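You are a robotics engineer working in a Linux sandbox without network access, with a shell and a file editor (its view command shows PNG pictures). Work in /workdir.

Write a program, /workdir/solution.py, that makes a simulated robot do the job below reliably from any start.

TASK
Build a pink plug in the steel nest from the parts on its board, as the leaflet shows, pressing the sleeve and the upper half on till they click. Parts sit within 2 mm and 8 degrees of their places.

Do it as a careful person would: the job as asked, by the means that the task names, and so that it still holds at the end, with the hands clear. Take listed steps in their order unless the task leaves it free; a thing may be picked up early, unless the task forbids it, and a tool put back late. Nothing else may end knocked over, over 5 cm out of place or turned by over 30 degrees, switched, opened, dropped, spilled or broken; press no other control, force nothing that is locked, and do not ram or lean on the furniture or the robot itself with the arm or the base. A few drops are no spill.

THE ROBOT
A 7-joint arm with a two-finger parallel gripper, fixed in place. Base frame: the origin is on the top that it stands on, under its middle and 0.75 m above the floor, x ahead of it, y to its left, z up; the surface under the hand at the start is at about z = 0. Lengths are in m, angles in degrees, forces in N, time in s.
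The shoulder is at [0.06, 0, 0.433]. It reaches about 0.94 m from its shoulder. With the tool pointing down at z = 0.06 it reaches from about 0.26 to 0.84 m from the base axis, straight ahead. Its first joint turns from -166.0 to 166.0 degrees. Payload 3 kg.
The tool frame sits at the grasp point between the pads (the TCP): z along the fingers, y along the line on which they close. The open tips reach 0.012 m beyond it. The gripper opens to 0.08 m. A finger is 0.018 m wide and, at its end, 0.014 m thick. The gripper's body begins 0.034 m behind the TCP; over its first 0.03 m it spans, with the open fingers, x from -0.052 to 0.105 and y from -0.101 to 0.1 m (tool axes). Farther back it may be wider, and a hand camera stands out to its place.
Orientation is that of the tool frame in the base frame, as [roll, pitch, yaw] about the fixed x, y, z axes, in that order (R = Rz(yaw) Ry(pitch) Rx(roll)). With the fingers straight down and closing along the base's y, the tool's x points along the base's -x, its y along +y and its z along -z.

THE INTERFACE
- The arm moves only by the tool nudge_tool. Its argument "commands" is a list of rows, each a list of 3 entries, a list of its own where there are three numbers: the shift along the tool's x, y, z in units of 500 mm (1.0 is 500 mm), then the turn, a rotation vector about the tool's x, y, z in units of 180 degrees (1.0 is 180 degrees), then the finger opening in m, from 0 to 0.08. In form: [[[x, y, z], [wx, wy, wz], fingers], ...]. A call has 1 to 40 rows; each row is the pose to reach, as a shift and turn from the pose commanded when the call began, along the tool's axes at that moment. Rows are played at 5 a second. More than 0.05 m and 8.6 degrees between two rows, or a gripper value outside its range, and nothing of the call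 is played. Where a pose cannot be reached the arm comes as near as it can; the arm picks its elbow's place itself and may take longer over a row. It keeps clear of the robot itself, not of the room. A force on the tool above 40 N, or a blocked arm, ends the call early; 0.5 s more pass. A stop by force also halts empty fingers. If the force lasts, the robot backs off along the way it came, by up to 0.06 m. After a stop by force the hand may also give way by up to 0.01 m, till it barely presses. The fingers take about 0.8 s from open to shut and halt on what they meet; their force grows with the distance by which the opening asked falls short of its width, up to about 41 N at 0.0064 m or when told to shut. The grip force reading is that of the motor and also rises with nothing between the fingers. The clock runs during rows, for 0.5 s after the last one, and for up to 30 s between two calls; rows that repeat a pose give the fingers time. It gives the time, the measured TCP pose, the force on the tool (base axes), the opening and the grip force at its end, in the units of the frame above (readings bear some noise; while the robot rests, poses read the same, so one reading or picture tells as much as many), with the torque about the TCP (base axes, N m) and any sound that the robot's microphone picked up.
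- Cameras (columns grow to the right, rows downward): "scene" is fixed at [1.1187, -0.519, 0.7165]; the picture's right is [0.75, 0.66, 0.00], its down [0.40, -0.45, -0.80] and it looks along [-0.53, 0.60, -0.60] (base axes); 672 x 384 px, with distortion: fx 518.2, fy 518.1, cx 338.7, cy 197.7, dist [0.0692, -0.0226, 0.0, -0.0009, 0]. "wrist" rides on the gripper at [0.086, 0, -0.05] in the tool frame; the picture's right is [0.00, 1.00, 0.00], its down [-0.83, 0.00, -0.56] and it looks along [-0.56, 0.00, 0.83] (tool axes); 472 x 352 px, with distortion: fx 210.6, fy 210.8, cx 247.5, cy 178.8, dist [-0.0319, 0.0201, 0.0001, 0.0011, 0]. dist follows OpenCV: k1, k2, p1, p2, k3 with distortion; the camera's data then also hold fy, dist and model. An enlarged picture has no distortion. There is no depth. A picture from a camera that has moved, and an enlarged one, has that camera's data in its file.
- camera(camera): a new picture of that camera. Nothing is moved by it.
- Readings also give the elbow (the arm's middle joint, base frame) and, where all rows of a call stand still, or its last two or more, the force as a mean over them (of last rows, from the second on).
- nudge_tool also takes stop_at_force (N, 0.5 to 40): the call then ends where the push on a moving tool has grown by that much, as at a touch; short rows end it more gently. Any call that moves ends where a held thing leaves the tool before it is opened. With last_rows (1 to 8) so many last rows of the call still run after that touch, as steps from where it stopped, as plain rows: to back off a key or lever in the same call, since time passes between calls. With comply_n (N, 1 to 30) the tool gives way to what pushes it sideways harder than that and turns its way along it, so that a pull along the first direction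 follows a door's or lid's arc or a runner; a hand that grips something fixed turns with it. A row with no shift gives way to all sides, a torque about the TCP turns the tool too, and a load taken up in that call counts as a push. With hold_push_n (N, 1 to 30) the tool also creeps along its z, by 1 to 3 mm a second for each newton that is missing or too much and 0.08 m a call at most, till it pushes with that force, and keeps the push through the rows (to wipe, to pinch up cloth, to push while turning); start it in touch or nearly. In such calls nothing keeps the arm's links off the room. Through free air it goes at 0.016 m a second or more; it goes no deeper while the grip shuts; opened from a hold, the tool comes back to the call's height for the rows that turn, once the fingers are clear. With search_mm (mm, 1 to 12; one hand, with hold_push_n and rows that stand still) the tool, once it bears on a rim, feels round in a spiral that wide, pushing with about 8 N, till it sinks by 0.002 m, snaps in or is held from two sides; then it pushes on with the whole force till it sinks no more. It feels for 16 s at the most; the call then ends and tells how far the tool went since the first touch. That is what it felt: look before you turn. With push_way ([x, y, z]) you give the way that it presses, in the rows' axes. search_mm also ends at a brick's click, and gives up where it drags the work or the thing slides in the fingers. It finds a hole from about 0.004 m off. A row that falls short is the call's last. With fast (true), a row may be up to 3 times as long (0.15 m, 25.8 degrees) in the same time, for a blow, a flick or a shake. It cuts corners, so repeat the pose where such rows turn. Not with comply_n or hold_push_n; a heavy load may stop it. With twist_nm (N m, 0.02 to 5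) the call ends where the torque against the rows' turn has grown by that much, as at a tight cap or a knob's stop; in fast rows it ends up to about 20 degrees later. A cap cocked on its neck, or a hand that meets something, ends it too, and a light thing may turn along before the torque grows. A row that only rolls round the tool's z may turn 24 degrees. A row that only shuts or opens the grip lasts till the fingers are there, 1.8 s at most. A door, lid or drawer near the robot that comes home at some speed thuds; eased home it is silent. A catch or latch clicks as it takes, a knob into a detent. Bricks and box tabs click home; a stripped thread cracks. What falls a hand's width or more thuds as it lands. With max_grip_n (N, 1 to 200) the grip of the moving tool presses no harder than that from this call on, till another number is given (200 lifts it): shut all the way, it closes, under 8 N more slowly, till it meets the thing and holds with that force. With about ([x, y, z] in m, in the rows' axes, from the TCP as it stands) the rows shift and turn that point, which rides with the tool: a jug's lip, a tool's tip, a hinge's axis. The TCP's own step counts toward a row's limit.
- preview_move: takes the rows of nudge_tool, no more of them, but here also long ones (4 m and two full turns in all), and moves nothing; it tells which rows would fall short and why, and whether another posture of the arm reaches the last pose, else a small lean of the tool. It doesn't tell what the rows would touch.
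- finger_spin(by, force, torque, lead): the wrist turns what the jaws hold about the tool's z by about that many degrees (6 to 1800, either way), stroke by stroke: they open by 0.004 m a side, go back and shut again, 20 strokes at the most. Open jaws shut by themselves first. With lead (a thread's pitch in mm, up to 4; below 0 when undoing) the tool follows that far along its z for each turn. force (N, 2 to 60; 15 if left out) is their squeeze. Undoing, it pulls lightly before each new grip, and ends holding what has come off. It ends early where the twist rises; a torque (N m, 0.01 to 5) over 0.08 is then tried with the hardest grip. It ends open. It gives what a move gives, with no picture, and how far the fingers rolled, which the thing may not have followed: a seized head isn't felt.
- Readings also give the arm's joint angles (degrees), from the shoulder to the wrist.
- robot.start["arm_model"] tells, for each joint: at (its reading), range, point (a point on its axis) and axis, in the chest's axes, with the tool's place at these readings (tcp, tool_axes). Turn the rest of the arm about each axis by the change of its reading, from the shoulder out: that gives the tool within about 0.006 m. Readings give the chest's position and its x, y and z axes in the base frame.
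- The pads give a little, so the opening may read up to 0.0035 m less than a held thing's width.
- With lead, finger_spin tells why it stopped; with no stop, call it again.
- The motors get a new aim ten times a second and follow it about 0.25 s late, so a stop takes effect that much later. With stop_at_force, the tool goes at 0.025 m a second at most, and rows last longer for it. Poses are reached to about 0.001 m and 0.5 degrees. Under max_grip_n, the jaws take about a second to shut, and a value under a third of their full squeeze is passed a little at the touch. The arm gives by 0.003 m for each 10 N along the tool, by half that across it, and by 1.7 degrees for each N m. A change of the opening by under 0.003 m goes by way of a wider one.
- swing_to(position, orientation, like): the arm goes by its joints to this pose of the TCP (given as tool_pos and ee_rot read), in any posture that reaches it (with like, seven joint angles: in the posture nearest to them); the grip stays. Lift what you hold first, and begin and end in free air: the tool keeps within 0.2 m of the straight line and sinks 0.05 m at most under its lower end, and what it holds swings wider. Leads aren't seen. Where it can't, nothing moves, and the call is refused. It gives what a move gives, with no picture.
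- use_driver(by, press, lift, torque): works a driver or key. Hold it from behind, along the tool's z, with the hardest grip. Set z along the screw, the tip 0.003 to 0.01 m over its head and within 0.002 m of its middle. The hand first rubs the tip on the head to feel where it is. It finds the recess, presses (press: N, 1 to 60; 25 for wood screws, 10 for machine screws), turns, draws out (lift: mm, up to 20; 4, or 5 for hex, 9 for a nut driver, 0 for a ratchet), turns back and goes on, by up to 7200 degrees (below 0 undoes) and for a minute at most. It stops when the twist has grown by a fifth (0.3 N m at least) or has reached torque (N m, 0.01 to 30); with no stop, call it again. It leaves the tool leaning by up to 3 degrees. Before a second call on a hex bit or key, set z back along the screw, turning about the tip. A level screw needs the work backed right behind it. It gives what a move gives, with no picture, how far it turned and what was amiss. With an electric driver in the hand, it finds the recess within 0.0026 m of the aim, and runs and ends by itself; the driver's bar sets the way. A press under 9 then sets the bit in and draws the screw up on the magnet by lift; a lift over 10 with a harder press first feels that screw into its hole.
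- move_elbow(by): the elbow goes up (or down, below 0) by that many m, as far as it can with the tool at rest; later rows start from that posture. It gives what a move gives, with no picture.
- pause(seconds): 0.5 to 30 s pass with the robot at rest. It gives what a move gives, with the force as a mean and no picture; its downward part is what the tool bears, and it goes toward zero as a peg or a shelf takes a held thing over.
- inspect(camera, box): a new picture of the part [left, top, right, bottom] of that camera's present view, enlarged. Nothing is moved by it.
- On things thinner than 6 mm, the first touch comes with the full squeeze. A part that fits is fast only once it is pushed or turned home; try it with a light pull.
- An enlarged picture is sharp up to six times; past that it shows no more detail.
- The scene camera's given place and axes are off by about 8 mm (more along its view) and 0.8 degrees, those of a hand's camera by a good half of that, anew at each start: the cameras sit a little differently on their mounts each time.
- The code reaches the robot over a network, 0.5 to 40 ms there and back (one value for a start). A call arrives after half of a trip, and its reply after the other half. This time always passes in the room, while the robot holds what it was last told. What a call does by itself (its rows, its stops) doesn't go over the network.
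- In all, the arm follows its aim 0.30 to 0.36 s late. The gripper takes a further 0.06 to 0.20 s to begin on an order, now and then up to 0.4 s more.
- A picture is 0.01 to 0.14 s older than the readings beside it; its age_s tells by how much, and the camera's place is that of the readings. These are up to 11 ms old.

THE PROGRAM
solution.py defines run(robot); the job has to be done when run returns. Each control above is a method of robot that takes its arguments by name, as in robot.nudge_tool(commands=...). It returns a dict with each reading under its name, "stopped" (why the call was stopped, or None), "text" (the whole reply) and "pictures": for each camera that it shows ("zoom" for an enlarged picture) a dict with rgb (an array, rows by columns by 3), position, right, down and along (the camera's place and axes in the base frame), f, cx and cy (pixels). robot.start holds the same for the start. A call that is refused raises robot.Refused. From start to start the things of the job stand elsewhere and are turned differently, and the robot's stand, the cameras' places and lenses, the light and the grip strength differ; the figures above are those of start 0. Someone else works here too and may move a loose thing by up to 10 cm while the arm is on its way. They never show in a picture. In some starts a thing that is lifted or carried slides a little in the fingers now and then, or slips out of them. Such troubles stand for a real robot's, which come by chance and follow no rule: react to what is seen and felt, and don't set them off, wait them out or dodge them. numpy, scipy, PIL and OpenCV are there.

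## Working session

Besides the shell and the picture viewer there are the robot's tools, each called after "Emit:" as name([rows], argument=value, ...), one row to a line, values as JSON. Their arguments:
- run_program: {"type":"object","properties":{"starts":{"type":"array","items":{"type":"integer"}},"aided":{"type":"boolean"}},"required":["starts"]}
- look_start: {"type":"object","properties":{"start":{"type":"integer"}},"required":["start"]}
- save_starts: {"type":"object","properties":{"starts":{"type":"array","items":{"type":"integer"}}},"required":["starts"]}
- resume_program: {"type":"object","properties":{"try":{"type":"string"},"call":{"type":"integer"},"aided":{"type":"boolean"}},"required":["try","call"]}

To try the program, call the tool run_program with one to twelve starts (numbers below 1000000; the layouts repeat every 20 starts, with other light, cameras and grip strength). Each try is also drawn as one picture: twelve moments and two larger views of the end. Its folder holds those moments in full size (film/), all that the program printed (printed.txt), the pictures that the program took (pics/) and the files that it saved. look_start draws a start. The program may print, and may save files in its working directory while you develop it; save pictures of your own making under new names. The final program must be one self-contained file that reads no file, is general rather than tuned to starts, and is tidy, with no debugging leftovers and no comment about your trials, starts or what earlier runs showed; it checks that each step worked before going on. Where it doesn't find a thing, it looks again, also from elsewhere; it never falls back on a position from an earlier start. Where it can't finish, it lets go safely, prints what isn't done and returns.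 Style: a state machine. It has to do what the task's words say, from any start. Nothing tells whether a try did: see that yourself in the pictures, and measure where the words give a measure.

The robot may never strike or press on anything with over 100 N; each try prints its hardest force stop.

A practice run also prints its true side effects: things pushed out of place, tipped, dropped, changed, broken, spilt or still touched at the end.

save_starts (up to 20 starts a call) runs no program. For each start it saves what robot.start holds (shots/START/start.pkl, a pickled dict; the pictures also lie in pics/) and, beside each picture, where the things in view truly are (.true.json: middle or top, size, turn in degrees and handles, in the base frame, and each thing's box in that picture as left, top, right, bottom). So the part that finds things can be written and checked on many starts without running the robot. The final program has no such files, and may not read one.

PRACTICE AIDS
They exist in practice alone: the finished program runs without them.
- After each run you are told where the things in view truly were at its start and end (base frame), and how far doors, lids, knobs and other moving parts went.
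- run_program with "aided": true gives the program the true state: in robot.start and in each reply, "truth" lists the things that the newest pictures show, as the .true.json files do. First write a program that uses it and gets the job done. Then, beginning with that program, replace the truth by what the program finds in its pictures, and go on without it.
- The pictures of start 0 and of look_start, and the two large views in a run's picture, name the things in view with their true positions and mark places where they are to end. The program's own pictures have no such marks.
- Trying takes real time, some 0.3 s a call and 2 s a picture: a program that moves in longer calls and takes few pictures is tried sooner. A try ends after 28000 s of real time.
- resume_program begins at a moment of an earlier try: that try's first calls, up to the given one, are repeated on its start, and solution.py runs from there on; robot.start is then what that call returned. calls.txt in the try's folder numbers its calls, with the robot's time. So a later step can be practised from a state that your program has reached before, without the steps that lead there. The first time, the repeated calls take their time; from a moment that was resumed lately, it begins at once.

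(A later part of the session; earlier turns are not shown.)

```bash
cd /workdir && wc -l src/*.py && cat build.sh && cat src/a_geom.py src/b_models.py
```

```text
   148 src/a_geom.py
   111 src/b_models.py
   308 src/c_fit.py
   153 src/d_arm.py
   202 src/e_plan.py
   517 src/f_job.py
    90 src/old_d_arm.py
    13 src/x_board.py
    49 src/x_drop.py
   189 src/x_exp.py
     6 src/x_look.py
     2 src/x_off.py
    43 src/x_probe.py
    17 src/x_reach.py
    17 src/x_short.py
    37 src/x_sleeve.py
    18 src/x_slip.py
    30 src/x_small.py
    13 src/x_stuck.py
   181 src/x_under.py
    72 src/z_debug.py
  2216 total
#!/bin/bash
cd /workdir; out=solution.py; : > $out
for f in "$@"; do cat src/$f.py >> $out; echo >> $out; done
python3 -m py_compile $out
import re
from collections import namedtuple
from dataclasses import dataclass
from itertools import product
from operator import itemgetter

import cv2
import numpy as np
from scipy.spatial import ConvexHull
from scipy.spatial.transform import Rotation

# ---------------------------------------------------------------- poses (mm, degrees)


def pose(xyz=(0, 0, 0), rotvec=(0, 0, 0)):
    T = np.eye(4)
    T[:3, :3] = Rotation.from_rotvec(np.array(rotvec, float), degrees=True).as_matrix()
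    T[:3, 3] = xyz
    return T


def flat(x=0.0, y=0.0, z=0.0, yaw=0.0):
    return pose((x, y, z), (0, 0, yaw))


def inv(T):
    return np.linalg.inv(T)


def move(T, points):
    return np.asarray(points, float) @ T[:3, :3].T + T[:3, 3]


def raised(T, height):
    return pose((0, 0, height)) @ T


def turned(T, rotvec, about=(0, 0, 0)):
    """The pose after a turn about the fixed axes, round a point that rides with it."""
    centre = move(T, about)
    return pose(centre, rotvec) @ pose(-centre) @ T


def framed(x, z, origin):
    """The pose with these x and z axes."""
    T = pose(origin)
    T[:3, :3] = np.c_[x, np.cross(z, x), z]
    return T


def rotvec_of(T):
    return Rotation.from_matrix(T[:3, :3]).as_rotvec(degrees=True)


def angle_of(T):
    return np.linalg.norm(rotvec_of(T))


def alike(T, other, distance, angle):
    step = inv(T) @ other
    return np.linalg.norm(step[:3, 3]) <= distance and angle_of(step) <= angle


def yaw_of(T):
    return np.degrees(np.arctan2(T[1, 0] - T[0, 1], T[0, 0] + T[1, 1]))


def tilt_of(T):
    return np.degrees(np.arccos(np.clip(T[2, 2], -1, 1)))


def unit(v):
    return v / np.maximum(np.linalg.norm(v, axis=-1, keepdims=True), 1e-12)


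# ---------------------------------------------------------------- shapes made of convex pieces


class Shape:
    """A union of convex pieces, with points sampled along its outer edges."""

    def __init__(self, pieces, spacing=0.7):
        self.pieces = [np.array(p, float) for p in pieces]
        hulls = [ConvexHull(p) for p in self.pieces]
        planes = [np.unique(h.equations.round(6), axis=0) for h in hulls]
        self.first = np.cumsum([0] + [len(p) for p in planes[:-1]])
        self.planes = np.vstack(planes)
        self.corners = np.vstack(self.pieces)
        self.middle = (self.corners.min(0) + self.corners.max(0)) / 2
        rows = []
        for hull in hulls:
            for i, near in enumerate(hull.neighbors):
                for k, j in enumerate(near):
                    n1, n2 = hull.equations[i, :3], hull.equations[j, :3]
                    if j > i and n1 @ n2 < 0.9999:
                        a, b = hull.points[np.delete(hull.simplices[i], k)]
                        count = int(round(np.linalg.norm(b - a) / spacing))
                        rows += [np.r_[a + (b - a) * (s + 0.5) / count, unit(b - a), n1, n2]
                                 for s in range(count)]
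        p, d, n1, n2 = np.split(np.array(rows), 4, axis=1)
        over1 = unit(n2 - n1 * np.sum(n1 * n2, 1, keepdims=True))
        over2 = unit(n1 - n2 * np.sum(n1 * n2, 1, keepdims=True))
        seam = self.contains(p + 0.1 * over1 - 0.001 * n1) | self.contains(p + 0.1 * over2 - 0.001 * n2)
        self.point, self.along, self.n1, self.n2 = (v[~seam] for v in (p, d, n1, n2))
        self.sharp = np.sum(self.n1 * self.n2, 1) < 0.6

    def distance(self, points):
        """A lower bound of the points' distance from the shape, negative inside it."""
        side = points @ self.planes[:, :3].T + self.planes[:, 3]
        return np.maximum.reduceat(side, self.first, axis=1).min(1)

    def contains(self, points):
        return self.distance(points) < 0

    def hides(self, eye, points, grow=-0.05):
        """Tells for each point whether the shape lies between it and the eye."""
        start = self.planes[:, :3] @ eye + self.planes[:, 3] - grow
        rate = (points - eye) @ self.planes[:, :3].T
        rate[rate == 0] = 1e-9
        cross = -start / rate
        enter = np.maximum.reduceat(np.where(rate < 0, cross, 0), self.first, axis=1)
        leave = np.minimum.reduceat(np.where(rate > 0, cross, 1), self.first, axis=1)
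        return (enter < leave).any(1)

    def edges_seen_from(self, eye):
        """Indices of the edge points on the outline or on a crease."""
        sight = unit(eye - self.point)
        f1, f2 = np.sum(sight * self.n1, 1), np.sum(sight * self.n2, 1)
        index = np.flatnonzero(((f1 > 0) != (f2 > 0)) | (self.sharp & (f1 > 0)))
        return index[~self.hides(eye, self.point[index])]


def box(x0, x1, y0, y1, z0, z1):
    return [(x, y, z) for x in (x0, x1) for y in (y0, y1) for z in (z0, z1)]


def prism(corners, z0, z1):
    return [(x, y, z) for x, y in corners for z in (z0, z1)]


def ring(radius, count=24):
    angle = np.arange(count) * 2 * np.pi / count
    return radius * np.c_[np.cos(angle), np.sin(angle)]


def mirrored(pieces):
    return [np.array(p) * (s, 1, 1) for p in pieces for s in (1, -1)]

# ---------------------------------------------------------------- the kit and the hand
# Every part has y along the plug, from the cord to the blades, and z up as it lies in the open lower half.

RIM, FLOOR = 7.92, 1.0     # height of a plug half, and of its floor
POCKET_X = 6.32     # the pins lie this far to either side
NEST_FLOOR, POST_TOP = 21.75, 35.5
BOARD_THICK, STAND_HIGH = 9.0, 10.0
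TIP = 12.25         # the finger tips reach this far beyond the TCP


def half_pieces():
    """What both plug halves have: floor, walls with blade slots and cord notch, and the screw boss."""
    outer = np.array([(12.3, 21.35), (13.3, 20.9), (13.66, 19.9), (13.66, -3.2), (13.2, -4.8), (10.1, -8.4),
                      (8.76, -11.2), (8.43, -14.15), (9.02, -16.6), (10.35, -19.0), (11.62, -20.25), (11.62, -21.35)])
    inner = np.array([(12.03, 20.12), (12.35, 19.98), (12.43, 19.65), (12.43, -3.03), (12.1, -4.2), (9.05, -7.73),
                      (7.56, -10.86), (7.18, -14.23), (7.87, -17.05), (9.36, -19.74), (9.55, -19.95), (9.7, -20.12)])
    spans = [slice(i, i + 2) for i in range(len(outer) - 1)]
    walls = [prism([*outer[s], *inner[s]], FLOOR, RIM) for s in spans]
    walls += [prism([(7.26, 21.35), (7.26, 20.12), outer[0], inner[0]], FLOOR, RIM),
              prism([(4.93, -21.35), (4.93, -20.12), outer[-1], inner[-1]], FLOOR, RIM)]
    floor = [[(side * x, y, z) for edge, z in ((outer, FLOOR), (inner, 0)) for x, y in edge[s] for side in (1, -1)]
             for s in spans]
    return mirrored(walls) + floor + [
        box(-5.38, 5.38, 20.12, 21.35, FLOOR, RIM), box(-8, 8, 20.12, 21.35, FLOOR, 4.7),
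        box(-6, 6, -21.35, -20.12, FLOOR, 4.55), prism(ring(3.44) + (0, 1.53), FLOOR, RIM),
        prism(ring(1.7, 12) + (0, 1.53), RIM, RIM + 0.02)]


def pocket_pieces():
    """The ribs and the two chamfered pin pockets of the lower half."""
    cheeks = [[(POCKET_X + side * x, y, z) for x, z in ((3.4, FLOOR), (3.4, 3.3), (4.63, 4.67), (4.63, FLOOR))
               for y in (6.42, 16.2)] for side in (1, -1)]
    back = [(POCKET_X + x, y, z) for y, z in ((7.6, FLOOR), (7.6, 3.3), (6.42, 4.67), (6.42, FLOOR)) for x in (-4.63, 4.63)]
    return mirrored(cheeks + [back, box(9.45, 12.5, 16.2, 17.4, FLOOR, 7.04)]) + [
        box(-0.52, 0.52, -9.6, 20.12, FLOOR, 7.35), box(-3.19, 3.19, 16.2, 17.4, FLOOR, 7.04),
        box(-12.5, 12.5, 16.2, 17.4, FLOOR, 4.72), box(-8.2, 8.2, -10.95, -9.8, FLOOR, 5.2)]


def pin_pieces():
    blade = [(-6.34, 2.62), (-6.34, 9.02), (12.89, 9.02), (14.14, 8.5), (14.66, 7.25), (14.66, 4.39), (14.14, 3.14),
             (12.89, 2.62)]
    screw = (0, -10.25)
    return [box(-2.9, 2.9, -14.3, -6.34, 0, 6.55), [(x, y, z) for x in (-0.63, 0.63) for y, z in blade],
            prism(ring(2.55, 16) + screw, 8.0, 9.0) + prism(ring(1.55, 16) + screw, 9.0, 9.65),
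            prism(ring(1.27, 12) + screw, 6.55, 8.0),
            [(x, 10.6 + y, 5.82 + z) for x in (-0.65, 0.65) for y, z in ring(1.3, 10)]]


def sleeve_pieces():
    def lathed(*profile):
        return [(x, y, z) for y, radius in profile for x, z in ring(radius)]
    return [lathed((-11.5, 3.84), (-5.5, 4.88), (5.5, 4.88), (6.4, 4.2)), lathed((6.4, 3.06), (9.8, 3.06)),
            box(-4.43, 4.43, 9.8, 11.5, -4.43, 4.43), lathed((-11.52, 2.75), (-11.5, 2.75))]


def nest_pieces():
    def post(inside, outside):
        return [(inside, NEST_FLOOR), (inside, 31.3), (outside - 0.93 * np.sign(outside), POST_TOP),
                (outside, POST_TOP), (outside, NEST_FLOOR)]
    posts = [[(x, y, z) for x, z in post(14.26, 18.12) for y in (13.98, 24.25)],
             [(x, y, z) for y, z in post(20.36, 24.25) for x in (9.59, 14.26)],
             [(x, y, z) for x, z in post(12.13, 16.02) for y in (-27.34, -19.05)],
             [(x, y, z) for y, z in post(-23.38, -27.34) for x in (7.61, 12.13)]]
    plate = box(-51.9, 51.9, -41.85, 41.85, 0, 12.3) + box(-50.45, 50.45, -40.4, 40.4, 12.3, 13.77)
    return [plate, box(-19.74, 19.74, -31.74, 27.75, 13.77, NEST_FLOOR), *TAG.pieces] + mirrored(posts)


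def board_pieces():
    """The board with the nest's cleats and the parts' stands, in the nest's frame."""
    cleats = [box(x0, x1, side * y0, side * 52, 0, 8.2) for side in (1, -1)
              for x0, x1, y0 in ((52.5, 62, 27), (33, 52.5, 42.5))]
    pins = [box(x - 2.5, x + 2.5, y0, y1, 0, top) for x in (96, 138)
            for y0, y1, top in ((-49.8, -40.3, STAND_HIGH), (-32.2, -24.5, 12.6))]
    cradle = [box(111.3, 118.7, 22.9, 46.6, 0, STAND_HIGH)] + [box(x, x + 1, 27, 38.6, 9, 12.3) for x in (110.2, 118.8)]
    halves = [box(-122.6, -107.3, -41.9, -8.3, 0, STAND_HIGH), box(-125.6, -104.3, 18.3, 61.8, 0, STAND_HIGH)]
    return [box(-160, 160, -75, 75, -BOARD_THICK, 0)] + mirrored(cleats) + pins + cradle + halves


def finger_pieces():
    """One finger, with its grooved pad's face at y = 0."""
    tip = [(8.8, 7.9), (7.55, 10.95), (4.5, TIP)]
    lower = [(x, 0, z) for x, z in tip + [(8.8, 5.83), (2.13, 5.83), (2.13, TIP)]]
    lower += [(x, 1.46, z) for x, z in tip + [(0, TIP), (0, 3.62), (8.8, 3.62)]]
    upper = [(x, 0, z) for x in (2.13, 8.8) for z in (-5.15, 1.41)] + [(x, 1.46, z) for x in (0, 8.8) for z in (-5.15, 3.62)]
    section = [(side * x, z) for x, z in tip + [(8.8, -5.15)] for side in (1, -1)]
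    stem = [(side * x, y + out, z) for x, out, z in ((8.86, 0, -5.15), (10.43, 10.0, -22.6))
            for side in (1, -1) for y in (7.68, 15.34)]
    return mirrored([lower, upper]) + [[(x, y, z) for x, z in section for y in (1.46, 14.34)], stem]


def finger_poses(gap):
    return [flat(0, side * gap / 2, 0, 90 - 90 * side) for side in (1, -1)]


def facing_camera(point):
    """The plane through a point of the tool frame that faces the hand camera."""
    sight = unit(MOUNT[:3, 3] - point)
    return framed(unit(np.cross((0, 1, 0), sight)), sight, point)


TAG = Shape([box(-13.95, 13.95, -41.4, -32.9, 13.77, 13.9)])    # the yellow label on the nest
LOWER = Shape(half_pieces() + pocket_pieces())
UPPER = Shape(half_pieces() + [prism(ring(2.75, 16) + (0, 1.53), -0.02, 0)])
PIN = Shape(pin_pieces(), 0.5)
SLEEVE = Shape(sleeve_pieces(), 0.5)
NEST = Shape(nest_pieces(), 1.0)
BOARD = Shape(board_pieces(), 2.0)
FINGER = Shape(finger_pieces())
MOUNT = pose((86.2, 0, -50.6), (0, -34.22, 0)) @ flat(yaw=90)    # the hand camera in the tool frame
FLIP = pose(rotvec=(0, 180, 0))
```

```bash
cd /workdir && cat src/c_fit.py
```

```text
# ---------------------------------------------------------------- pictures and edge fitting

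EDGE_FLOOR, EDGE_HALF = 0.025, 0.08     # contrasts at which an edge begins to count, and counts half
READING_NOISE = (0.13, 0.13, 0.13, 0.03, 0.03, 0.03)
SEEN, SURE = 0.55, 0.7                  # shares of its edges that a thing must show

Match = namedtuple("Match", "score T support")
score_of = itemgetter(0)


class Guess:
    """A pose to be fitted, and how far it may be off along and about its own axes (0 holds it fixed)."""

    def __init__(self, T, slack=(0, 0, 0, 0, 0, 0)):
        self.T = T.copy()
        self.prior = T.copy()
        self.slack = np.array(slack, float)


class View:
    """A picture with the camera pose that came with it."""

    def __init__(self, picture):
        self.rgb = picture["rgb"].astype(np.float32) / 255
        self.image = cv2.GaussianBlur(np.sqrt(self.rgb + 0.01), (0, 0), 0.7)
        self.size = np.array(self.rgb.shape[1::-1])
        self.focal = np.array([picture["f"], picture.get("fy", picture["f"])])
        self.centre = np.array([picture["cx"], picture["cy"]])
        self.dist = picture.get("dist", np.zeros(5))
        axes = np.array([picture["right"], picture["down"], picture["along"]]).T
        self.given = np.eye(4)
        self.given[:3, :3] = Rotation.from_matrix(axes).as_matrix()
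        self.given[:3, 3] = 1000 * np.array(picture["position"])
        self.jitter = Guess(np.eye(4), READING_NOISE)

    def camera(self, mount_error):
        return self.given @ mount_error @ self.jitter.T

    def tool(self, mount_error):
        return self.camera(mount_error) @ inv(MOUNT @ mount_error)

    def pixels(self, points):
        """Projects points given in the camera's frame."""
        depth = np.maximum(points[..., 2], 1.0)
        x, y = points[..., 0] / depth, points[..., 1] / depth
        k1, k2, p1, p2, k3 = self.dist
        r2 = np.minimum(x * x + y * y, 4.0)
        k = 1 + r2 * (k1 + r2 * (k2 + r2 * k3))
        bent = (x * k + 2 * p1 * x * y + p2 * (r2 + 2 * x * x), y * k + p1 * (r2 + 2 * y * y) + 2 * p2 * x * y)
        return np.stack(bent, -1) * self.focal + self.centre

    def shows(self, uv, margin=3):
        return ((uv > margin) & (uv < self.size - 1 - margin)).all(-1)

    def sample(self, image, uv):
        uv = uv.astype(np.float32)
        return cv2.remap(image, uv[..., 0], uv[..., 1], cv2.INTER_LINEAR, borderMode=cv2.BORDER_REPLICATE)

    def on_plane(self, image, plane, half, cell):
        """Redraws the image on the x-y plane of a pose in the camera's frame; also tells which cells it covers."""
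        ticks = np.arange(-half, half + 1) * cell
        points = move(plane, np.stack([*np.meshgrid(ticks, ticks), np.zeros((len(ticks),) * 2)], -1))
        uv = self.pixels(points)
        seen = self.shows(uv, 1) & (points[..., 2] > 10)
        if seen.any():
            image = cv2.GaussianBlur(image, (0, 0), max(0.3, 0.4 * cell * self.focal[0] / np.median(points[seen, 2])))
        return self.sample(image, uv), seen

    def edge_offsets(self, uv, normal, width):
        """For each point, the offset along its normal to the likeliest edge, and that edge's weight."""
        reach = int(2.5 * width) + 3
        steps = np.arange(-reach, reach + 1)
        line = uv[:, None] + steps[None, :, None] * normal[:, None]
        tangent = normal[:, None, ::-1] * (1, -1)
        profile = sum(self.sample(self.image, line + t * tangent) for t in (-1.5, 0, 1.5)) / 3
        slope = np.linalg.norm(profile[:, 2:] - profile[:, :-2], axis=2)
        left, mid, right = slope[:, :-2], slope[:, 1:-1], slope[:, 2:]
        peak = (mid > left) & (mid >= right) & (mid > EDGE_FLOOR)
        offset = steps[2:-2] + 0.5 * (left - right) / np.minimum(left - 2 * mid + right, -1e-6)
        weight = peak * mid / (mid + EDGE_HALF) * np.exp(-0.5 * (offset / width) ** 2)
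        rows, best = np.arange(len(uv)), weight.argmax(1)
        return np.where(weight[rows, best] > 0, offset[rows, best], 0), weight[rows, best]


class Sighting:
    """A shape in a view. Its pose is in the base frame, or in the tool's if it rides with the hand.
    Hiders are the shapes that may stand in front of it, with their poses in the base frame."""

    def __init__(self, view, shape, guess, in_hand=False, hiders=()):
        self.view, self.shape, self.guess, self.in_hand, self.hiders = view, shape, guess, in_hand, hiders
        self.point = self.along = np.zeros((0, 3))

    def frame(self, mount_error):
        """The frame of its pose, seen from the camera."""
        return inv(MOUNT @ mount_error if self.in_hand else self.view.camera(mount_error))

    def select(self, mount_error, clip=True):
        """Chooses the edge points that are in sight."""
        T = self.frame(mount_error) @ self.guess.T
        index = self.shape.edges_seen_from(inv(T)[:3, 3])
        points = move(T, self.shape.point[index])
        keep = (points[:, 2] > 10) & (self.view.shows(self.view.pixels(points)) | (not clip))
        for shape, place in self.hiders:
            local = inv(place) @ self.view.camera(mount_error)
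            keep[keep] = ~shape.hides(local[:3, 3], move(local, points[keep]), grow=0.15)
        self.point, self.along = self.shape.point[index[keep]], self.shape.along[index[keep]]

    def measure(self, mount_error, width_mm):
        """Edge offsets, their weights, and their derivatives by the shape's pose and by the camera's."""
        T = self.frame(mount_error) @ self.guess.T
        q = move(T, self.point)
        uv = self.view.pixels(q)
        tangent = self.view.pixels(q + 0.05 * self.along @ T[:3, :3].T) - uv
        normal = unit(tangent)[:, ::-1] * (1, -1)
        grad = np.stack([np.sum((self.view.pixels(q + 0.01 * e) - uv) * normal, 1) for e in np.eye(3)], 1) / 0.01
        scale = self.view.focal[0] / max(10.0, np.median(q[:, 2]))
        offset, weight = self.view.edge_offsets(uv, normal, max(0.9, width_mm * scale))
        weight *= np.minimum(1, np.linalg.norm(tangent, axis=1) / (0.025 * scale))
        local = grad @ T[:3, :3]
        by_pose = np.c_[local, np.radians(np.cross(self.point, local))]
        by_camera = -np.c_[grad, np.radians(np.cross(q, grad))]
        return offset, weight, by_pose, by_camera

    def support(self, mount_error):
        """The share of the expected edge points that lie on an edge of the picture."""
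        self.select(mount_error)
        if len(self.point) < 25:
            return 0.0
        return float(np.mean(self.measure(mount_error, 0.15)[1] > 0.15))


def fit(sightings, mount, widths=(0.8, 0.5, 0.3, 0.15), jitter=False):
    """Moves the guesses until the shapes' edges meet those of the pictures. The mount error is a guess too;
    with jitter, each view's own pose may give by the noise of its reading."""
    guesses = [mount] + [s.guess for s in sightings] + [s.view.jitter for s in sightings if jitter]
    guesses = list({id(g): g for g in guesses}.values())
    columns = {id(g): 6 * i + np.arange(6) for i, g in enumerate(guesses)}
    slack = np.concatenate([g.slack for g in guesses])
    free = slack > 0
    pull = 1 / slack[free] ** 2
    for width in widths:
        for s in sightings:
            s.select(mount.T)
        for _ in range(3):
            H, b = np.zeros((len(slack), len(slack))), np.zeros(len(slack))
            for s in sightings:
                if len(s.point) < 5:
                    continue
                offset, weight, by_pose, by_camera = s.measure(mount.T, width)
                J = np.zeros((len(offset), len(slack)))
                J[:, columns[id(mount)]], J[:, columns[id(s.guess)]] = by_camera, by_pose
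                if jitter and not s.in_hand:
                    J[:, columns[id(s.view.jitter)]] = by_camera
                weight = weight * 0.1 * min(1, 0.3 / width) ** 2
                H += J.T @ (J * weight[:, None])
                b += J.T @ (weight * offset)
            drift = [inv(g.prior) @ g.T for g in guesses]
            drift = np.concatenate([np.r_[d[:3, 3], rotvec_of(d)] for d in drift])
            step = np.zeros(len(slack))
            step[free] = np.linalg.solve(H[np.ix_(free, free)] + np.diag(pull), b[free] - pull * drift[free])
            for g, d in zip(guesses, step.reshape(-1, 6)):
                g.T = g.T @ pose(d[:3], d[3:])


def slide(sighting, mount_error, trials, plane, reach, cell):
    """Slides the shape, from each trial pose, over a plane through its middle, by up to reach either way.
    Returns the score and the pose of each trial's best match."""
    view = sighting.view
    plane_seen = sighting.frame(mount_error) @ plane
    eye = inv(plane_seen)[:3, 3]

    def cast(points):
        return (eye + (points - eye) * eye[2] / (eye[2] - points[:, 2:]))[:, :2] / cell

    stencils = []
    for T in trials:
        trial = Sighting(view, sighting.shape, Guess(T), sighting.in_hand, sighting.hiders)
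        trial.select(mount_error, clip=False)
        spots = cast(move(inv(plane) @ T, trial.point))
        ahead = cast(move(inv(plane) @ T, trial.point + 0.05 * trial.along)) - spots
        stencils.append((spots, 2 * np.arctan2(ahead[:, 1], ahead[:, 0])))
    radius = min(250, int(max(np.abs(spots).max(initial=0) for spots, _ in stencils)) + 2)
    steps = int(reach / cell)
    image, seen = view.on_plane(view.image, plane_seen, radius + steps, cell)
    gx, gy = cv2.Scharr(image, -1, 1, 0) / 16, cv2.Scharr(image, -1, 0, 1) / 16
    field = np.dstack([np.sum(gy * gy - gx * gx, 2), np.sum(-2 * gx * gy, 2)])
    strength = np.sqrt(np.linalg.norm(field, axis=2, keepdims=True)) + 1e-6
    field = cv2.GaussianBlur(field * seen[..., None] / (strength * (strength + EDGE_HALF)), (0, 0), 0.8)
    found = []
    for T, (spots, angle) in zip(trials, stencils):
        stencil = np.zeros((2 * radius + 1, 2 * radius + 1, 2), np.float32)
        cols, rows = np.clip(np.round(spots).astype(int) + radius, 0, 2 * radius).T
        np.add.at(stencil, (rows, cols), np.c_[np.cos(angle), np.sin(angle)] / max(len(angle), 50))
        _, score, _, (col, row) = cv2.minMaxLoc(cv2.matchTemplate(field.astype(np.float32), stencil, cv2.TM_CCORR))
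        found.append((score, plane @ flat((col - steps) * cell, (row - steps) * cell) @ inv(plane) @ T))
    return found


def slide_together(views, mount_error, shape, trials, pivot, reach, cell):
    """Slides the shape in several views, and puts each trial where their lines of sight meet.
    The trials all have the pivot, a point of the shape, in the same place."""
    start = move(trials[0], pivot)
    eyes = np.array([view.camera(mount_error)[:3, 3] for view in views]) - start
    slides = [slide(Sighting(view, shape, None), mount_error, trials, pose(start), reach, cell) for view in views]
    found = []
    for T, matches in zip(trials, zip(*slides)):
        sights = unit(np.array([move(P, pivot) for _, P in matches]) - start - eyes)
        across = np.eye(3) - sights[:, :, None] * sights[:, None]
        shift = np.linalg.solve(across.sum(0) + 1e-3 * np.eye(3), np.einsum("vij,vj->i", across, eyes))
        miss = np.linalg.norm(np.einsum("vij,vj->vi", across, shift - eyes))
        found.append((sum(score for score, _ in matches) - 0.03 * miss, pose(shift) @ T))
    return found


def lying(rests, pivot, spot):
    """Poses with the pivot on the spot, in each of the rests and turned every way."""
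    return [flat(*spot, yaw) @ rest @ pose(-pivot) for rest in rests for yaw in range(0, 360, 10)]


def identify(views, mount_error, shape, rests, pivot, spot, reach, hiders):
    """The match in which the shape, with its pivot within reach of the spot, explains the views best.
    What the hiders cover counts half as missing, so that a known thing is not taken for the shape."""
    def fitted(T):
        guess = Guess(T, (4, 4, 4, 15, 15, 15))
        whole = [Sighting(view, shape, guess) for view in views]
        fit(whole, Guess(mount_error), (1.5, 0.8, 0.5, 0.3, 0.15), jitter=True)
        shown = [Sighting(view, shape, guess, hiders=hiders) for view in views]
        hits = sum(s.support(mount_error) * len(s.point) for s in shown)
        count = max(1, sum(len(s.point) for s in whole + shown) / 2)
        return Match(hits - 0.35 * count, guess.T, hits / count)

    def leaning(T, step):
        leans = [turned(T, (step * x, step * y, 0), shape.middle) for x, y in product(range(-2, 3), repeat=2)]
        return best_of(slide_together(views, mount_error, shape, leans, shape.middle, 4, 0.4), 2)

    trials = lying(rests, pivot, spot)
    seeds = best_of(slide_together(views, mount_error, shape, trials, pivot, reach, 0.6), 8, angle=40)
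    best = max((fitted(T) for seed in seeds for T in (seed, leaning(seed, 15)[0])), key=score_of)
    overturned = turned(best.T, 180 * best.T[:3, 1], shape.middle)
    return max([best] + [fitted(T) for T in leaning(best.T, 5) + leaning(overturned, 5)], key=score_of)


def yellowness(view, mount_error, known, spot):
    """How much yellower each pixel is than what lies round it, but for the known things."""
    eye = inv(view.camera(mount_error))
    scale = view.focal[0] / move(eye, spot)[2]
    _, green, blue = np.moveaxis(view.rgb, 2, 0)
    tint = cv2.GaussianBlur((green - blue) / (green + blue + 0.3), (0, 0), 0.4 * scale)
    tint = cv2.morphologyEx(tint, cv2.MORPH_TOPHAT, np.ones((int(15 * scale),) * 2))
    for shape, T in known:
        for piece in shape.pieces:
            outline = cv2.convexHull(view.pixels(move(eye @ T, piece)).astype(np.int32))
            cv2.fillConvexPoly(tint, outline, 0)
            cv2.polylines(tint, [outline], True, 0, int(2.5 * scale) + 1)
    return cv2.GaussianBlur(tint, (0, 0), 1.5 * scale)


def yellow_spots(view, mount_error, known, plane, reach):
    """Where on the plane small yellow things show, and how strongly."""
    tint = yellowness(view, mount_error, known, plane[:3, 3])
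    tint, seen = view.on_plane(tint, inv(view.camera(mount_error)) @ plane, reach, 1.0)
    peaks = np.argwhere((tint == cv2.dilate(tint, np.ones((9, 9)))) & (tint > 0.07) & seen)
    return [(tint[row, col], plane @ flat(col - reach, row - reach)) for row, col in peaks]


def yellow_core(views, mount_error, known, spot):
    """The place near the spot where the views agree that something yellow is."""
    points = spot + np.moveaxis(np.mgrid[-15:16, -15:16, -30:31], 0, -1).reshape(31 * 31, -1, 3)
    score = 0
    for view in views:
        uv = view.pixels(move(inv(view.camera(mount_error)), points))
        score += np.sqrt(np.maximum(view.sample(yellowness(view, mount_error, known, spot), uv), 0)) * view.shows(uv)
    near = np.linalg.norm(points - points[score == score.max()][0], axis=2) < 14
    return points[near & (score >= 0.92 * score.max())].mean(0)


def board_candidates(view, cell=4.0):
    """Where a wooden board with a steel plate in its middle may lie on the dark cloth, with scores."""
    middle, half, radius = flat(350, 0, BOARD_THICK), int(850 / cell), int(215 / cell)
    red, green, blue = np.moveaxis(view.rgb + 0.02, 2, 0)
    total = red + green + blue
    wood = np.clip((green - blue) / total, -0.02, 0.09) - 1.5 * np.clip((red - green) / total - 0.12, 0, 0.06)
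    image, seen = view.on_plane(wood.astype(np.float32), inv(view.given) @ middle, half, cell)
    seen = seen.astype(np.float32)
    image *= seen
    x, y = np.meshgrid(*[np.arange(-radius, radius + 1) * cell] * 2)
    found = []
    for yaw in range(-90, 90, 5):
        u, v = np.abs(move(flat(yaw=-yaw), np.dstack([x, y, 0 * x]))[..., :2]).transpose(2, 0, 1)
        area = ((u < 185) & (v < 100)).astype(np.float32)
        board = ((u < 160) & (v < 75) & ((u > 52) | (v > 42))).astype(np.float32)
        n, nb, s, ss, sb = (cv2.matchTemplate(a, b, cv2.TM_CCORR) for a, b in (
            (seen, area), (seen, board), (image, area), (image * image, area), (image, board)))
        n = np.maximum(n, 1)
        spread = np.maximum(ss - s * s / n, 1e-4 * n) * np.maximum(nb - nb * nb / n, 1)
        score = (sb - s * nb / n) / np.sqrt(spread) * n / area.sum()
        _, best, _, (col, row) = cv2.minMaxLoc(score)
        found.append((best, middle @ flat((col + radius - half) * cell, (row + radius - half) * cell, 0, yaw)))
    return found


def best_of(found, count=1, distance=np.inf, angle=0.0):
    """The best poses of (score, pose) pairs, leaving out those within the distance and the angle of a better one."""
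    kept = []
    for _, T in sorted(found, key=score_of, reverse=True):
        if len(kept) < count and not any(alike(other, T, distance, angle) for other in kept):
            kept.append(T)
    return kept
```

```bash
cd /workdir && cat src/d_arm.py src/e_plan.py
```

```text
# ---------------------------------------------------------------- the arm and its hand camera

GIVE = 8    # near the work the tool yields to pushes of over so many newtons


class Trouble(Exception):
    """A step did not work."""


def heading(T):
    """The hand's yaw against the direction from the robot to it, within the range that the wrist has."""
    return (yaw_of(T @ FLIP) - np.degrees(np.arctan2(T[1, 3], T[0, 3])) + 150) % 360 - 150


def between(start, ends, step):
    """Poses on the straight ways through the ends, near enough to each other to be rows."""
    poses = []
    for start, end in zip([start, *ends], ends):
        shift, turn = end[:3, 3] - start[:3, 3], rotvec_of(end @ inv(start))
        count = int(np.ceil(max(np.linalg.norm(shift) / step, np.linalg.norm(turn) / 8, 1)))
        poses += [pose(s * shift) @ turned(start, s * turn) for s in np.arange(1, count + 1) / count]
    return poses


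def route(start, targets):
    """The targets, with a waypoint added where the wrist has to turn the long way round."""
    poses = [start]
    for end in targets:
        turn = heading(end) - heading(poses[-1])
        if abs(turn) > 120 and angle_of(end @ inv(poses[-1])) > 10:
            poses.append(pose((end - poses[-1])[:3, 3] / 2) @ turned(poses[-1], (0, 0, turn / 2)))
        poses.append(end)
    return poses[1:]


def strained(tool, amount):
    """The pose nearer to the robot and leaning more, so that it is harder to reach."""
    inward = -8 * amount * unit(tool[:3, 3] * (1, 1, 0))
    return pose(inward) @ turned(tool, 12 * amount * np.cross((0, 0, -1), tool[:3, 2]))


class Arm:
    """Moves the tool to poses in the base frame and takes enlarged pictures with the hand camera."""

    def __init__(self, robot):
        self.robot = robot
        self.lens = View(robot.start["pictures"]["wrist"])
        self.mount = Guess(np.eye(4), (5, 5, 5, 0.6, 0.6, 0.6))
        self.opening = 80.0
        self.offsets = []
        self.clicked = False
        self.read(robot.start)
        self.aim, self.doubt = self.T, 0.1

    def read(self, reply):
        self.reading = pose(1000 * np.array(reply["tool_pos"]))
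        self.reading[:3, :3] = Rotation.from_euler("xyz", reply["ee_rot"], degrees=True).as_matrix()
        self.gap = 1000 * reply["finger_gap"]
        self.force = np.array(reply.get("mean force", reply["ft_force"]))
        self.short = any(name.startswith("out of reach") for name in reply)
        for sound in re.findall("snap|click|pop", str(reply.get("heard"))):
            self.clicked = sound != "pop"

    @property
    def T(self):
        """The tool's pose, in the frame that the hand camera's places are given in."""
        return pose(np.mean(self.offsets[-12:], 0) if self.offsets else (0, 0, 0)) @ self.reading

    @property
    def M(self):
        """How the hand camera sits on its mount."""
        return self.mount.T

    def rows(self, poses):
        steps = [inv(self.aim) @ T for T in poses]
        return [[list(T[:3, 3] / 500), list(rotvec_of(T) / 180), self.opening / 1000] for T in steps]

    def reaches(self, *targets):
        return not self.robot.preview_move(commands=self.rows(route(self.aim, targets))).get("would fall short")

    def play(self, poses, give=GIVE, **options):
        """Plays rows and tells why they were stopped, if they were. With give, the tool yields to a harder push.
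        The arm lands within a millimetre of its aim, so the aim is filtered from the readings."""
        if give:
            options["comply_n"] = give
        way = inv(self.aim) @ poses[-1]
        reply = self.robot.nudge_tool(commands=self.rows(poses), **options)
        self.read(reply)
        self.aim = poses[-1].copy()
        self.doubt += 1e-4 * (way[:3, 3] @ way[:3, 3] + angle_of(way) ** 2) + 0.003
        miss = inv(self.aim) @ self.T
        if reply["stopped"] or self.short:
            self.aim, self.doubt = self.T, 0.3
        elif np.linalg.norm(self.force) < 1.5:
            if np.linalg.norm(miss[:3, 3]) > (3 if give else 9):
                self.aim, self.doubt = self.T, 10.0
            else:
                gain = self.doubt / (self.doubt + (0.1 if give else 3.0))
                self.aim = self.aim @ pose(gain * miss[:3, 3], gain * rotvec_of(miss))
                self.doubt *= 1 - gain
        return reply["stopped"]

    def go(self, *targets, step=30.0, give=GIVE):
        """Moves through free air. Where its joints or its own body hold the arm up, it goes on in short rows,
        and at last without give, as it then keeps clear of itself."""
        way, halts = between(self.aim, route(self.aim, targets), step), 0
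        while way:
            rows = way[:38]
            stopped = self.play(rows + rows[-1:] * 2, give if halts < 3 else 0)
            misses = [np.linalg.norm((T - self.T)[:3, 3]) + angle_of(inv(T) @ self.T) for T in rows]
            if halts < 5 and ("robot's body" in stopped if stopped else self.short):
                way = between(self.aim, way[min(np.argmin(misses) + 1, len(way) - 1):], 7)
                halts += 3 if stopped else 1
            elif stopped or misses[-1] > 14:
                raise Trouble(stopped or "the arm fell short")
            else:
                way = way[38:]

    def feel(self, target, step, force):
        """Moves toward the target till the tool meets something."""
        self.play(between(self.aim, [target], step) + [target] * 2, stop_at_force=force)

    def settle(self, target, slack):
        """Comes down on the target again and again, till the tool rests within the slack along its own axes."""
        for attempt in range(10):
            hop = pose(move(flat(yaw=137 * attempt), (0.8, 0, 4)))
            way = [hop @ target, raised(target, 2), target] if attempt else [target, target]
            self.play(between(self.aim, way, 10) + [target])
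            if (np.abs(inv(target) @ self.T)[:3, 3] < slack).all():
                break

    def feel_round(self):
        """Feels round in a small spiral, with a light push, till what the fingers hold sinks in."""
        self.play([self.aim] * 3, give=0, hold_push_n=8, search_mm=3)

    def grip(self, opening, **options):
        self.opening = float(opening)
        self.play([self.aim] * 3, **options)

    def look(self, point, radius):
        """An enlarged picture of the ball with this radius round the point."""
        seen = move(inv(self.T @ MOUNT @ self.M), point)
        size = self.lens.size
        half = size / 2 * np.clip(2 * radius * self.lens.focal[0] / max(seen[2], 1) / size[1], 1 / 6, 0.98)
        middle = np.clip(self.lens.pixels(seen), half, size - half)
        box = [int(round(v)) for v in (*(middle - half), *(middle + half))]
        view = View(self.robot.inspect(camera="wrist", box=box)["pictures"]["zoom"])
        self.offsets.append((view.given @ inv(MOUNT))[:3, 3] - self.reading[:3, 3])
        return view

    def fingers(self, view):
        """The fingers as hiders in a view."""
        return [(FINGER, view.tool(self.M) @ F) for F in finger_poses(self.gap)]
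# ---------------------------------------------------------------- the parts and how to take hold of them

# The line in the part that the fingers close along, the point between them, the width there, how far the tips reach
# beyond that point, and how high over its seat the part may be let go (below 0: it cannot be put in so).
Hold = namedtuple("Hold", "axis centre width bite leeway", defaults=(0, -1))
Grasp = namedtuple("Grasp", "cost tool hold opening direct")

ACROSS, ALONG, UPRIGHT = np.eye(3)
LOWER_HOLDS = [Hold(ACROSS, (0, 4, RIM / 2), 27.3, 2.45, 2.0), Hold(ALONG, (0, 0, RIM / 2), 42.7, -1.0, 10.5)]
UPPER_HOLDS = [Hold(ACROSS, (0, 4, RIM / 2), 27.3, 2.45, 1.0), Hold(ALONG, (0, 0, RIM / 2), 42.7, -1.0, 2.5)]
PIN_HOLDS = [Hold(ALONG, (0, 0.2, 5.82), 29.0, 1.3, 2.3), Hold(ACROSS, (0, -10.3, 3.3), 5.8),
             Hold(UPRIGHT, (0, -10.3, 4.8), 9.6), Hold(UPRIGHT, (0, 2, 5.82), 6.4),
             *(Hold((x, 0, 0.855), (0, -10.3, 4.5), 10.5) for x in (0.518, -0.518))]
SLEEVE_HOLDS = [Hold(ALONG, (0, 0, 0), 23.0, -1.8, 2.0),
                *(Hold((x, 0, z), (0, 0, 0), 9.8) for x, z in ring(1, 12)[[0, 1, -1]])]
PIN_DROOP = pose(rotvec=(-7, 0, 0))


def rolled(*angles):
    return [pose(rotvec=(0, angle, 0)) for angle in angles]


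@dataclass(eq=False)
class Part:
    """A part of the plug, and how far the work on it has come."""

    name: str
    shape: Shape
    home: np.ndarray            # its place on the board, in the nest's frame
    seat: np.ndarray            # its place in the plug, in the lower half's frame
    rests: list                 # the ways in which it can lie, the right one first
    holds: list
    grip: float
    lift: float                 # how high over the seat it is lined up
    slack: tuple                # and how closely
    force: float = 3            # the hardest press on it
    clicks: bool = False
    play: tuple = (1.4, 4)      # how far off its seat, and how much turned, it still sits in it
    twins: tuple = (np.eye(4),)     # the turns that leave it the same
    T: np.ndarray = None        # its pose when last seen on the table
    held: np.ndarray = None     # its pose in the tool frame while the fingers hold it
    hold: Hold = None
    at_home: bool = True
    pushed: bool = False
    clicked: bool = False
    seated: bool = False
    troubles: int = 0
    grasps: int = 0
    misses: tuple = ()          # the tool's poses in the grasps that failed

    def righted(self, T, up):
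        """Of the poses that are the same as T, the one whose z points most nearly that way."""
        return max((T @ twin for twin in self.twins), key=lambda P: P[:3, 2] @ up)


def kit():
    """The parts in the leaflet's order."""
    pin_rests = [PIN_DROOP @ roll for roll in rolled(0, 90, -90)] + rolled(180)
    pins = [Part(f"{which} pin", PIN, flat(x, -34.9, STAND_HIGH), flat(side * POCKET_X, 22.2, 2.1), pin_rests,
                 PIN_HOLDS, grip=15, lift=lift, slack=(0.17, 0.4, 0.7), play=(1.4, 12))
            for which, x, side, lift in (("first", 96, 1, 5), ("second", 138, -1, 6))]
    lower = Part("lower half", LOWER, flat(-115, -26.4, STAND_HIGH), np.eye(4), rolled(0, 35, -35, 180),
                 LOWER_HOLDS, grip=20, lift=17, slack=(0.4, 0.4, 1.0))
    sleeve = Part("sleeve", SLEEVE, flat(115, 34.2, 14.75), flat(0, -28.8, RIM), rolled(0),
                  SLEEVE_HOLDS, grip=15, lift=7, slack=(0.4, 0.25, 0.7), force=15, clicks=True, play=(2.5, 8),
                  twins=rolled(0, 90, 180, 270))
    upper = Part("upper half", UPPER, flat(-115, 38.4, STAND_HIGH + RIM) @ FLIP, flat(0, 0, 2 * RIM) @ FLIP,
                 rolled(180, 145, -145, 0), UPPER_HOLDS, grip=20, lift=8, slack=(0.3, 0.3, 0.7), force=28, clicks=True,
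                 play=(2, 5))
    return [lower, *pins, sleeve, upper]


def grid(xs, ys, zs):
    return np.array(list(product(xs, ys, zs)), float)


FINGER_POINTS = np.vstack([FINGER.point[::3], grid(np.linspace(-4.5, 4.5, 6), np.linspace(0, 14.3, 9), [TIP])])
BODY_POINTS = np.vstack([grid(np.linspace(-52, 105, 42), np.linspace(-101, 100, 52), [-34]),
                         grid([-52, 105], np.linspace(-101, 100, 26), np.linspace(-100, -40, 7)),
                         prism(ring(52), -270, -200)])
FAR_END = 195.0     # the leaflet stands beyond the board's far end; no part of the hand goes farther than this
TURN_END = 35.0     # the hand is free to turn as far out as this


def hand_points(*gaps):
    return np.vstack([BODY_POINTS] + [move(F, FINGER_POINTS) for gap in gaps for F in finger_poses(gap)])


class Relief:
    """How high things stand on each spot of the board and round it."""

    CELL, HALF = 0.5, 360

    def __init__(self, board, things, margin):
        self.board, self.frame = board, inv(board)
        self.height = np.full((int(2 * self.HALF / self.CELL) + 1,) * 2, -BOARD_THICK, np.float32)
        pieces = [move(self.frame @ T, piece) for shape, T in things for piece in shape.pieces]
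        for piece in sorted(pieces, key=lambda p: p[:, 2].max()):
            cv2.fillConvexPoly(self.height, cv2.convexHull(self.cells(piece)), float(piece[:, 2].max()))
        size = 2 * int(margin / self.CELL) + 1
        self.height = cv2.dilate(self.height, np.ones((size, size), np.uint8))

    def cells(self, points):
        return np.round((np.clip(points[:, :2], -self.HALF, self.HALF) + self.HALF) / self.CELL).astype(np.int32)

    def gaps(self, T, points):
        """How far each point of something with this pose could go down."""
        points = move(self.frame @ T, points)
        cols, rows = self.cells(points).T
        return points[:, 2] - self.height[rows, cols]

    def overhang(self, tool):
        return move(self.frame @ tool, BODY_POINTS)[:, 0].max() - FAR_END

    def allows(self, tool):
        return self.overhang(tool) < 0 and -135 < heading(tool) < 195


def bite_of(held, hold):
    """How far the finger tips reach beyond the less well covered of the hold's two ends."""
    ends = move(held, np.array(hold.centre) + np.outer((1, -1), hold.axis) * hold.width / 2)
    return np.min(np.interp(np.abs(ends[:, 0]), (4.5, 7.55, 8.8), (TIP, 10.95, 0)) - ends[:, 2])


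def stand_off(held, hold, seat, relief):
    """How high over its seat the held part is when the fingers come to rest on something."""
    return max(0.0, -relief.gaps(seat @ inv(held), hand_points(hold.width, hold.width + 6)).min())


def insertable(held, hold, seat, relief):
    """Tells whether a part can be put on its seat as it is held."""
    tool = seat @ inv(held)
    return (abs(held[1, :3] @ hold.axis) > 0.995 and tilt_of(tool @ FLIP) < 24 and relief.allows(tool)
            and stand_off(held, hold, seat, relief) <= hold.leeway)


def hand_frames(part, T, hold):
    """Frames of the hand at the hold's centre, and what each costs for leaning or for closing askew."""
    axis, centre = T[:3, :3] @ hold.axis, move(T, hold.centre)
    slope = np.degrees(np.arcsin(min(1, abs(axis[2]))))
    if slope > 45:
        return
    for side, share in product((1, -1), (1, 0.6, 0) if slope > 2 else (1,)):
        y = unit(side * axis * (1, 1, share))
        z = unit(y[2] * y - (0, 0, 1))
        level = framed(np.cross(y, z), z, centre)
        down = (inv(level) @ T @ inv(part.home))[:3, 2] * -1
        own = np.degrees(np.arctan2(down[0], down[2]))
        for lean in {-20, -10, 0, 10, 20, 30, 40, float(np.clip(own, -20, 40))}:
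            yield level @ rolled(lean)[0], abs(lean) / 20 + abs(lean - own) / 8 + slope * (1 - share) / 4


def grasps(part, T, seat, wide, tight):
    """The ways to take the part from where it lies, the best first."""
    found = []
    for rank, hold in enumerate(part.holds):
        hands = {spare: hand_points(hold.width, hold.width + spare) for spare in (10, 5)}
        for frame, cost in hand_frames(part, T, hold):
            if not wide.allows(frame):
                continue
            cost += abs(heading(frame) - 20) / 100 + 3 * rank + max(0, wide.overhang(frame) + 25) / 12
            for shift, spare in product((0, 4, -4), hands):
                extra = abs(shift) / 3 + (10 - spare) / 3
                tool = frame @ flat(shift, 0, hold.bite - TIP)
                if (not shift and insertable(inv(tool) @ T, hold, seat, tight)
                        and wide.gaps(tool, hands[spare]).min() > 0.8):
                    found.append(Grasp(cost + extra, tool, hold, hold.width + spare, True))
                tool = frame @ flat(shift, 0, 3.5 - TIP)
                room = wide.gaps(tool, hands[spare]).min()
                bite = bite_of(inv(raised(tool, max(0, -room))) @ T, hold)
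                if bite > 0.2:
                    tool = raised(tool, max(0, np.clip(bite - 1.5, -0.7, 0.9) - room))
                    found.append(Grasp(20 + cost + extra - min(bite, 3), tool, hold, hold.width + spare, False))
    return sorted(found, key=lambda g: g.cost)


def places(part, stands, wide):
    """Poses of the hand in which the held part may be let go, with the part's pose after that; the best first."""
    rest = part.rests[0]
    rest = flat(z=-move(rest, part.shape.corners)[:, 2].min()) @ rest
    apron = np.vstack([part.shape.point[::8] + shift for shift in grid((-2, 2), (-2, 2), [0])])
    apron = move(rest, apron) * (1, 1, 0)
    spots = [(0.0, wide.board @ stand, False) for stand in stands]
    for x, y, yaw in product(range(-140, 141, 4), range(-52, 53, 4), range(0, 360, 45)):
        spot = wide.board @ flat(x, y, 0, yaw)
        if np.abs(wide.gaps(spot, apron)).max() < 0.5:
            spots.append((5 + abs(x) / 50 + (yaw != 0), spot @ rest, True))
    hand = hand_points(part.hold.width, part.hold.width + 6)
    found = []
    for cost, P, may_lean in spots:
        lean = rotvec_of(P @ inv(part.held) @ FLIP @ flat(yaw=-yaw_of(P @ inv(part.held) @ FLIP)))
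        angle = np.linalg.norm(lean)
        for left in {0.0, min(angle, 10), min(angle, 20), angle} if may_lean and angle > 20 else {0.0}:
            leaning = turned(P, -left * unit(lean), part.shape.middle)
            if may_lean:
                leaning = raised(leaning, -wide.gaps(leaning, part.shape.corners).min())
            tool = leaning @ inv(part.held)
            if angle - left < 62 and wide.allows(tool):
                drop = max(0.0, 0.8 - wide.gaps(tool, hand).min())
                if drop < (40 if may_lean else 1.5):
                    found.append((cost + drop + (left / 2 if left <= 20 else 60), raised(tool, drop), P))
    return sorted(found, key=lambda f: f[0])
```

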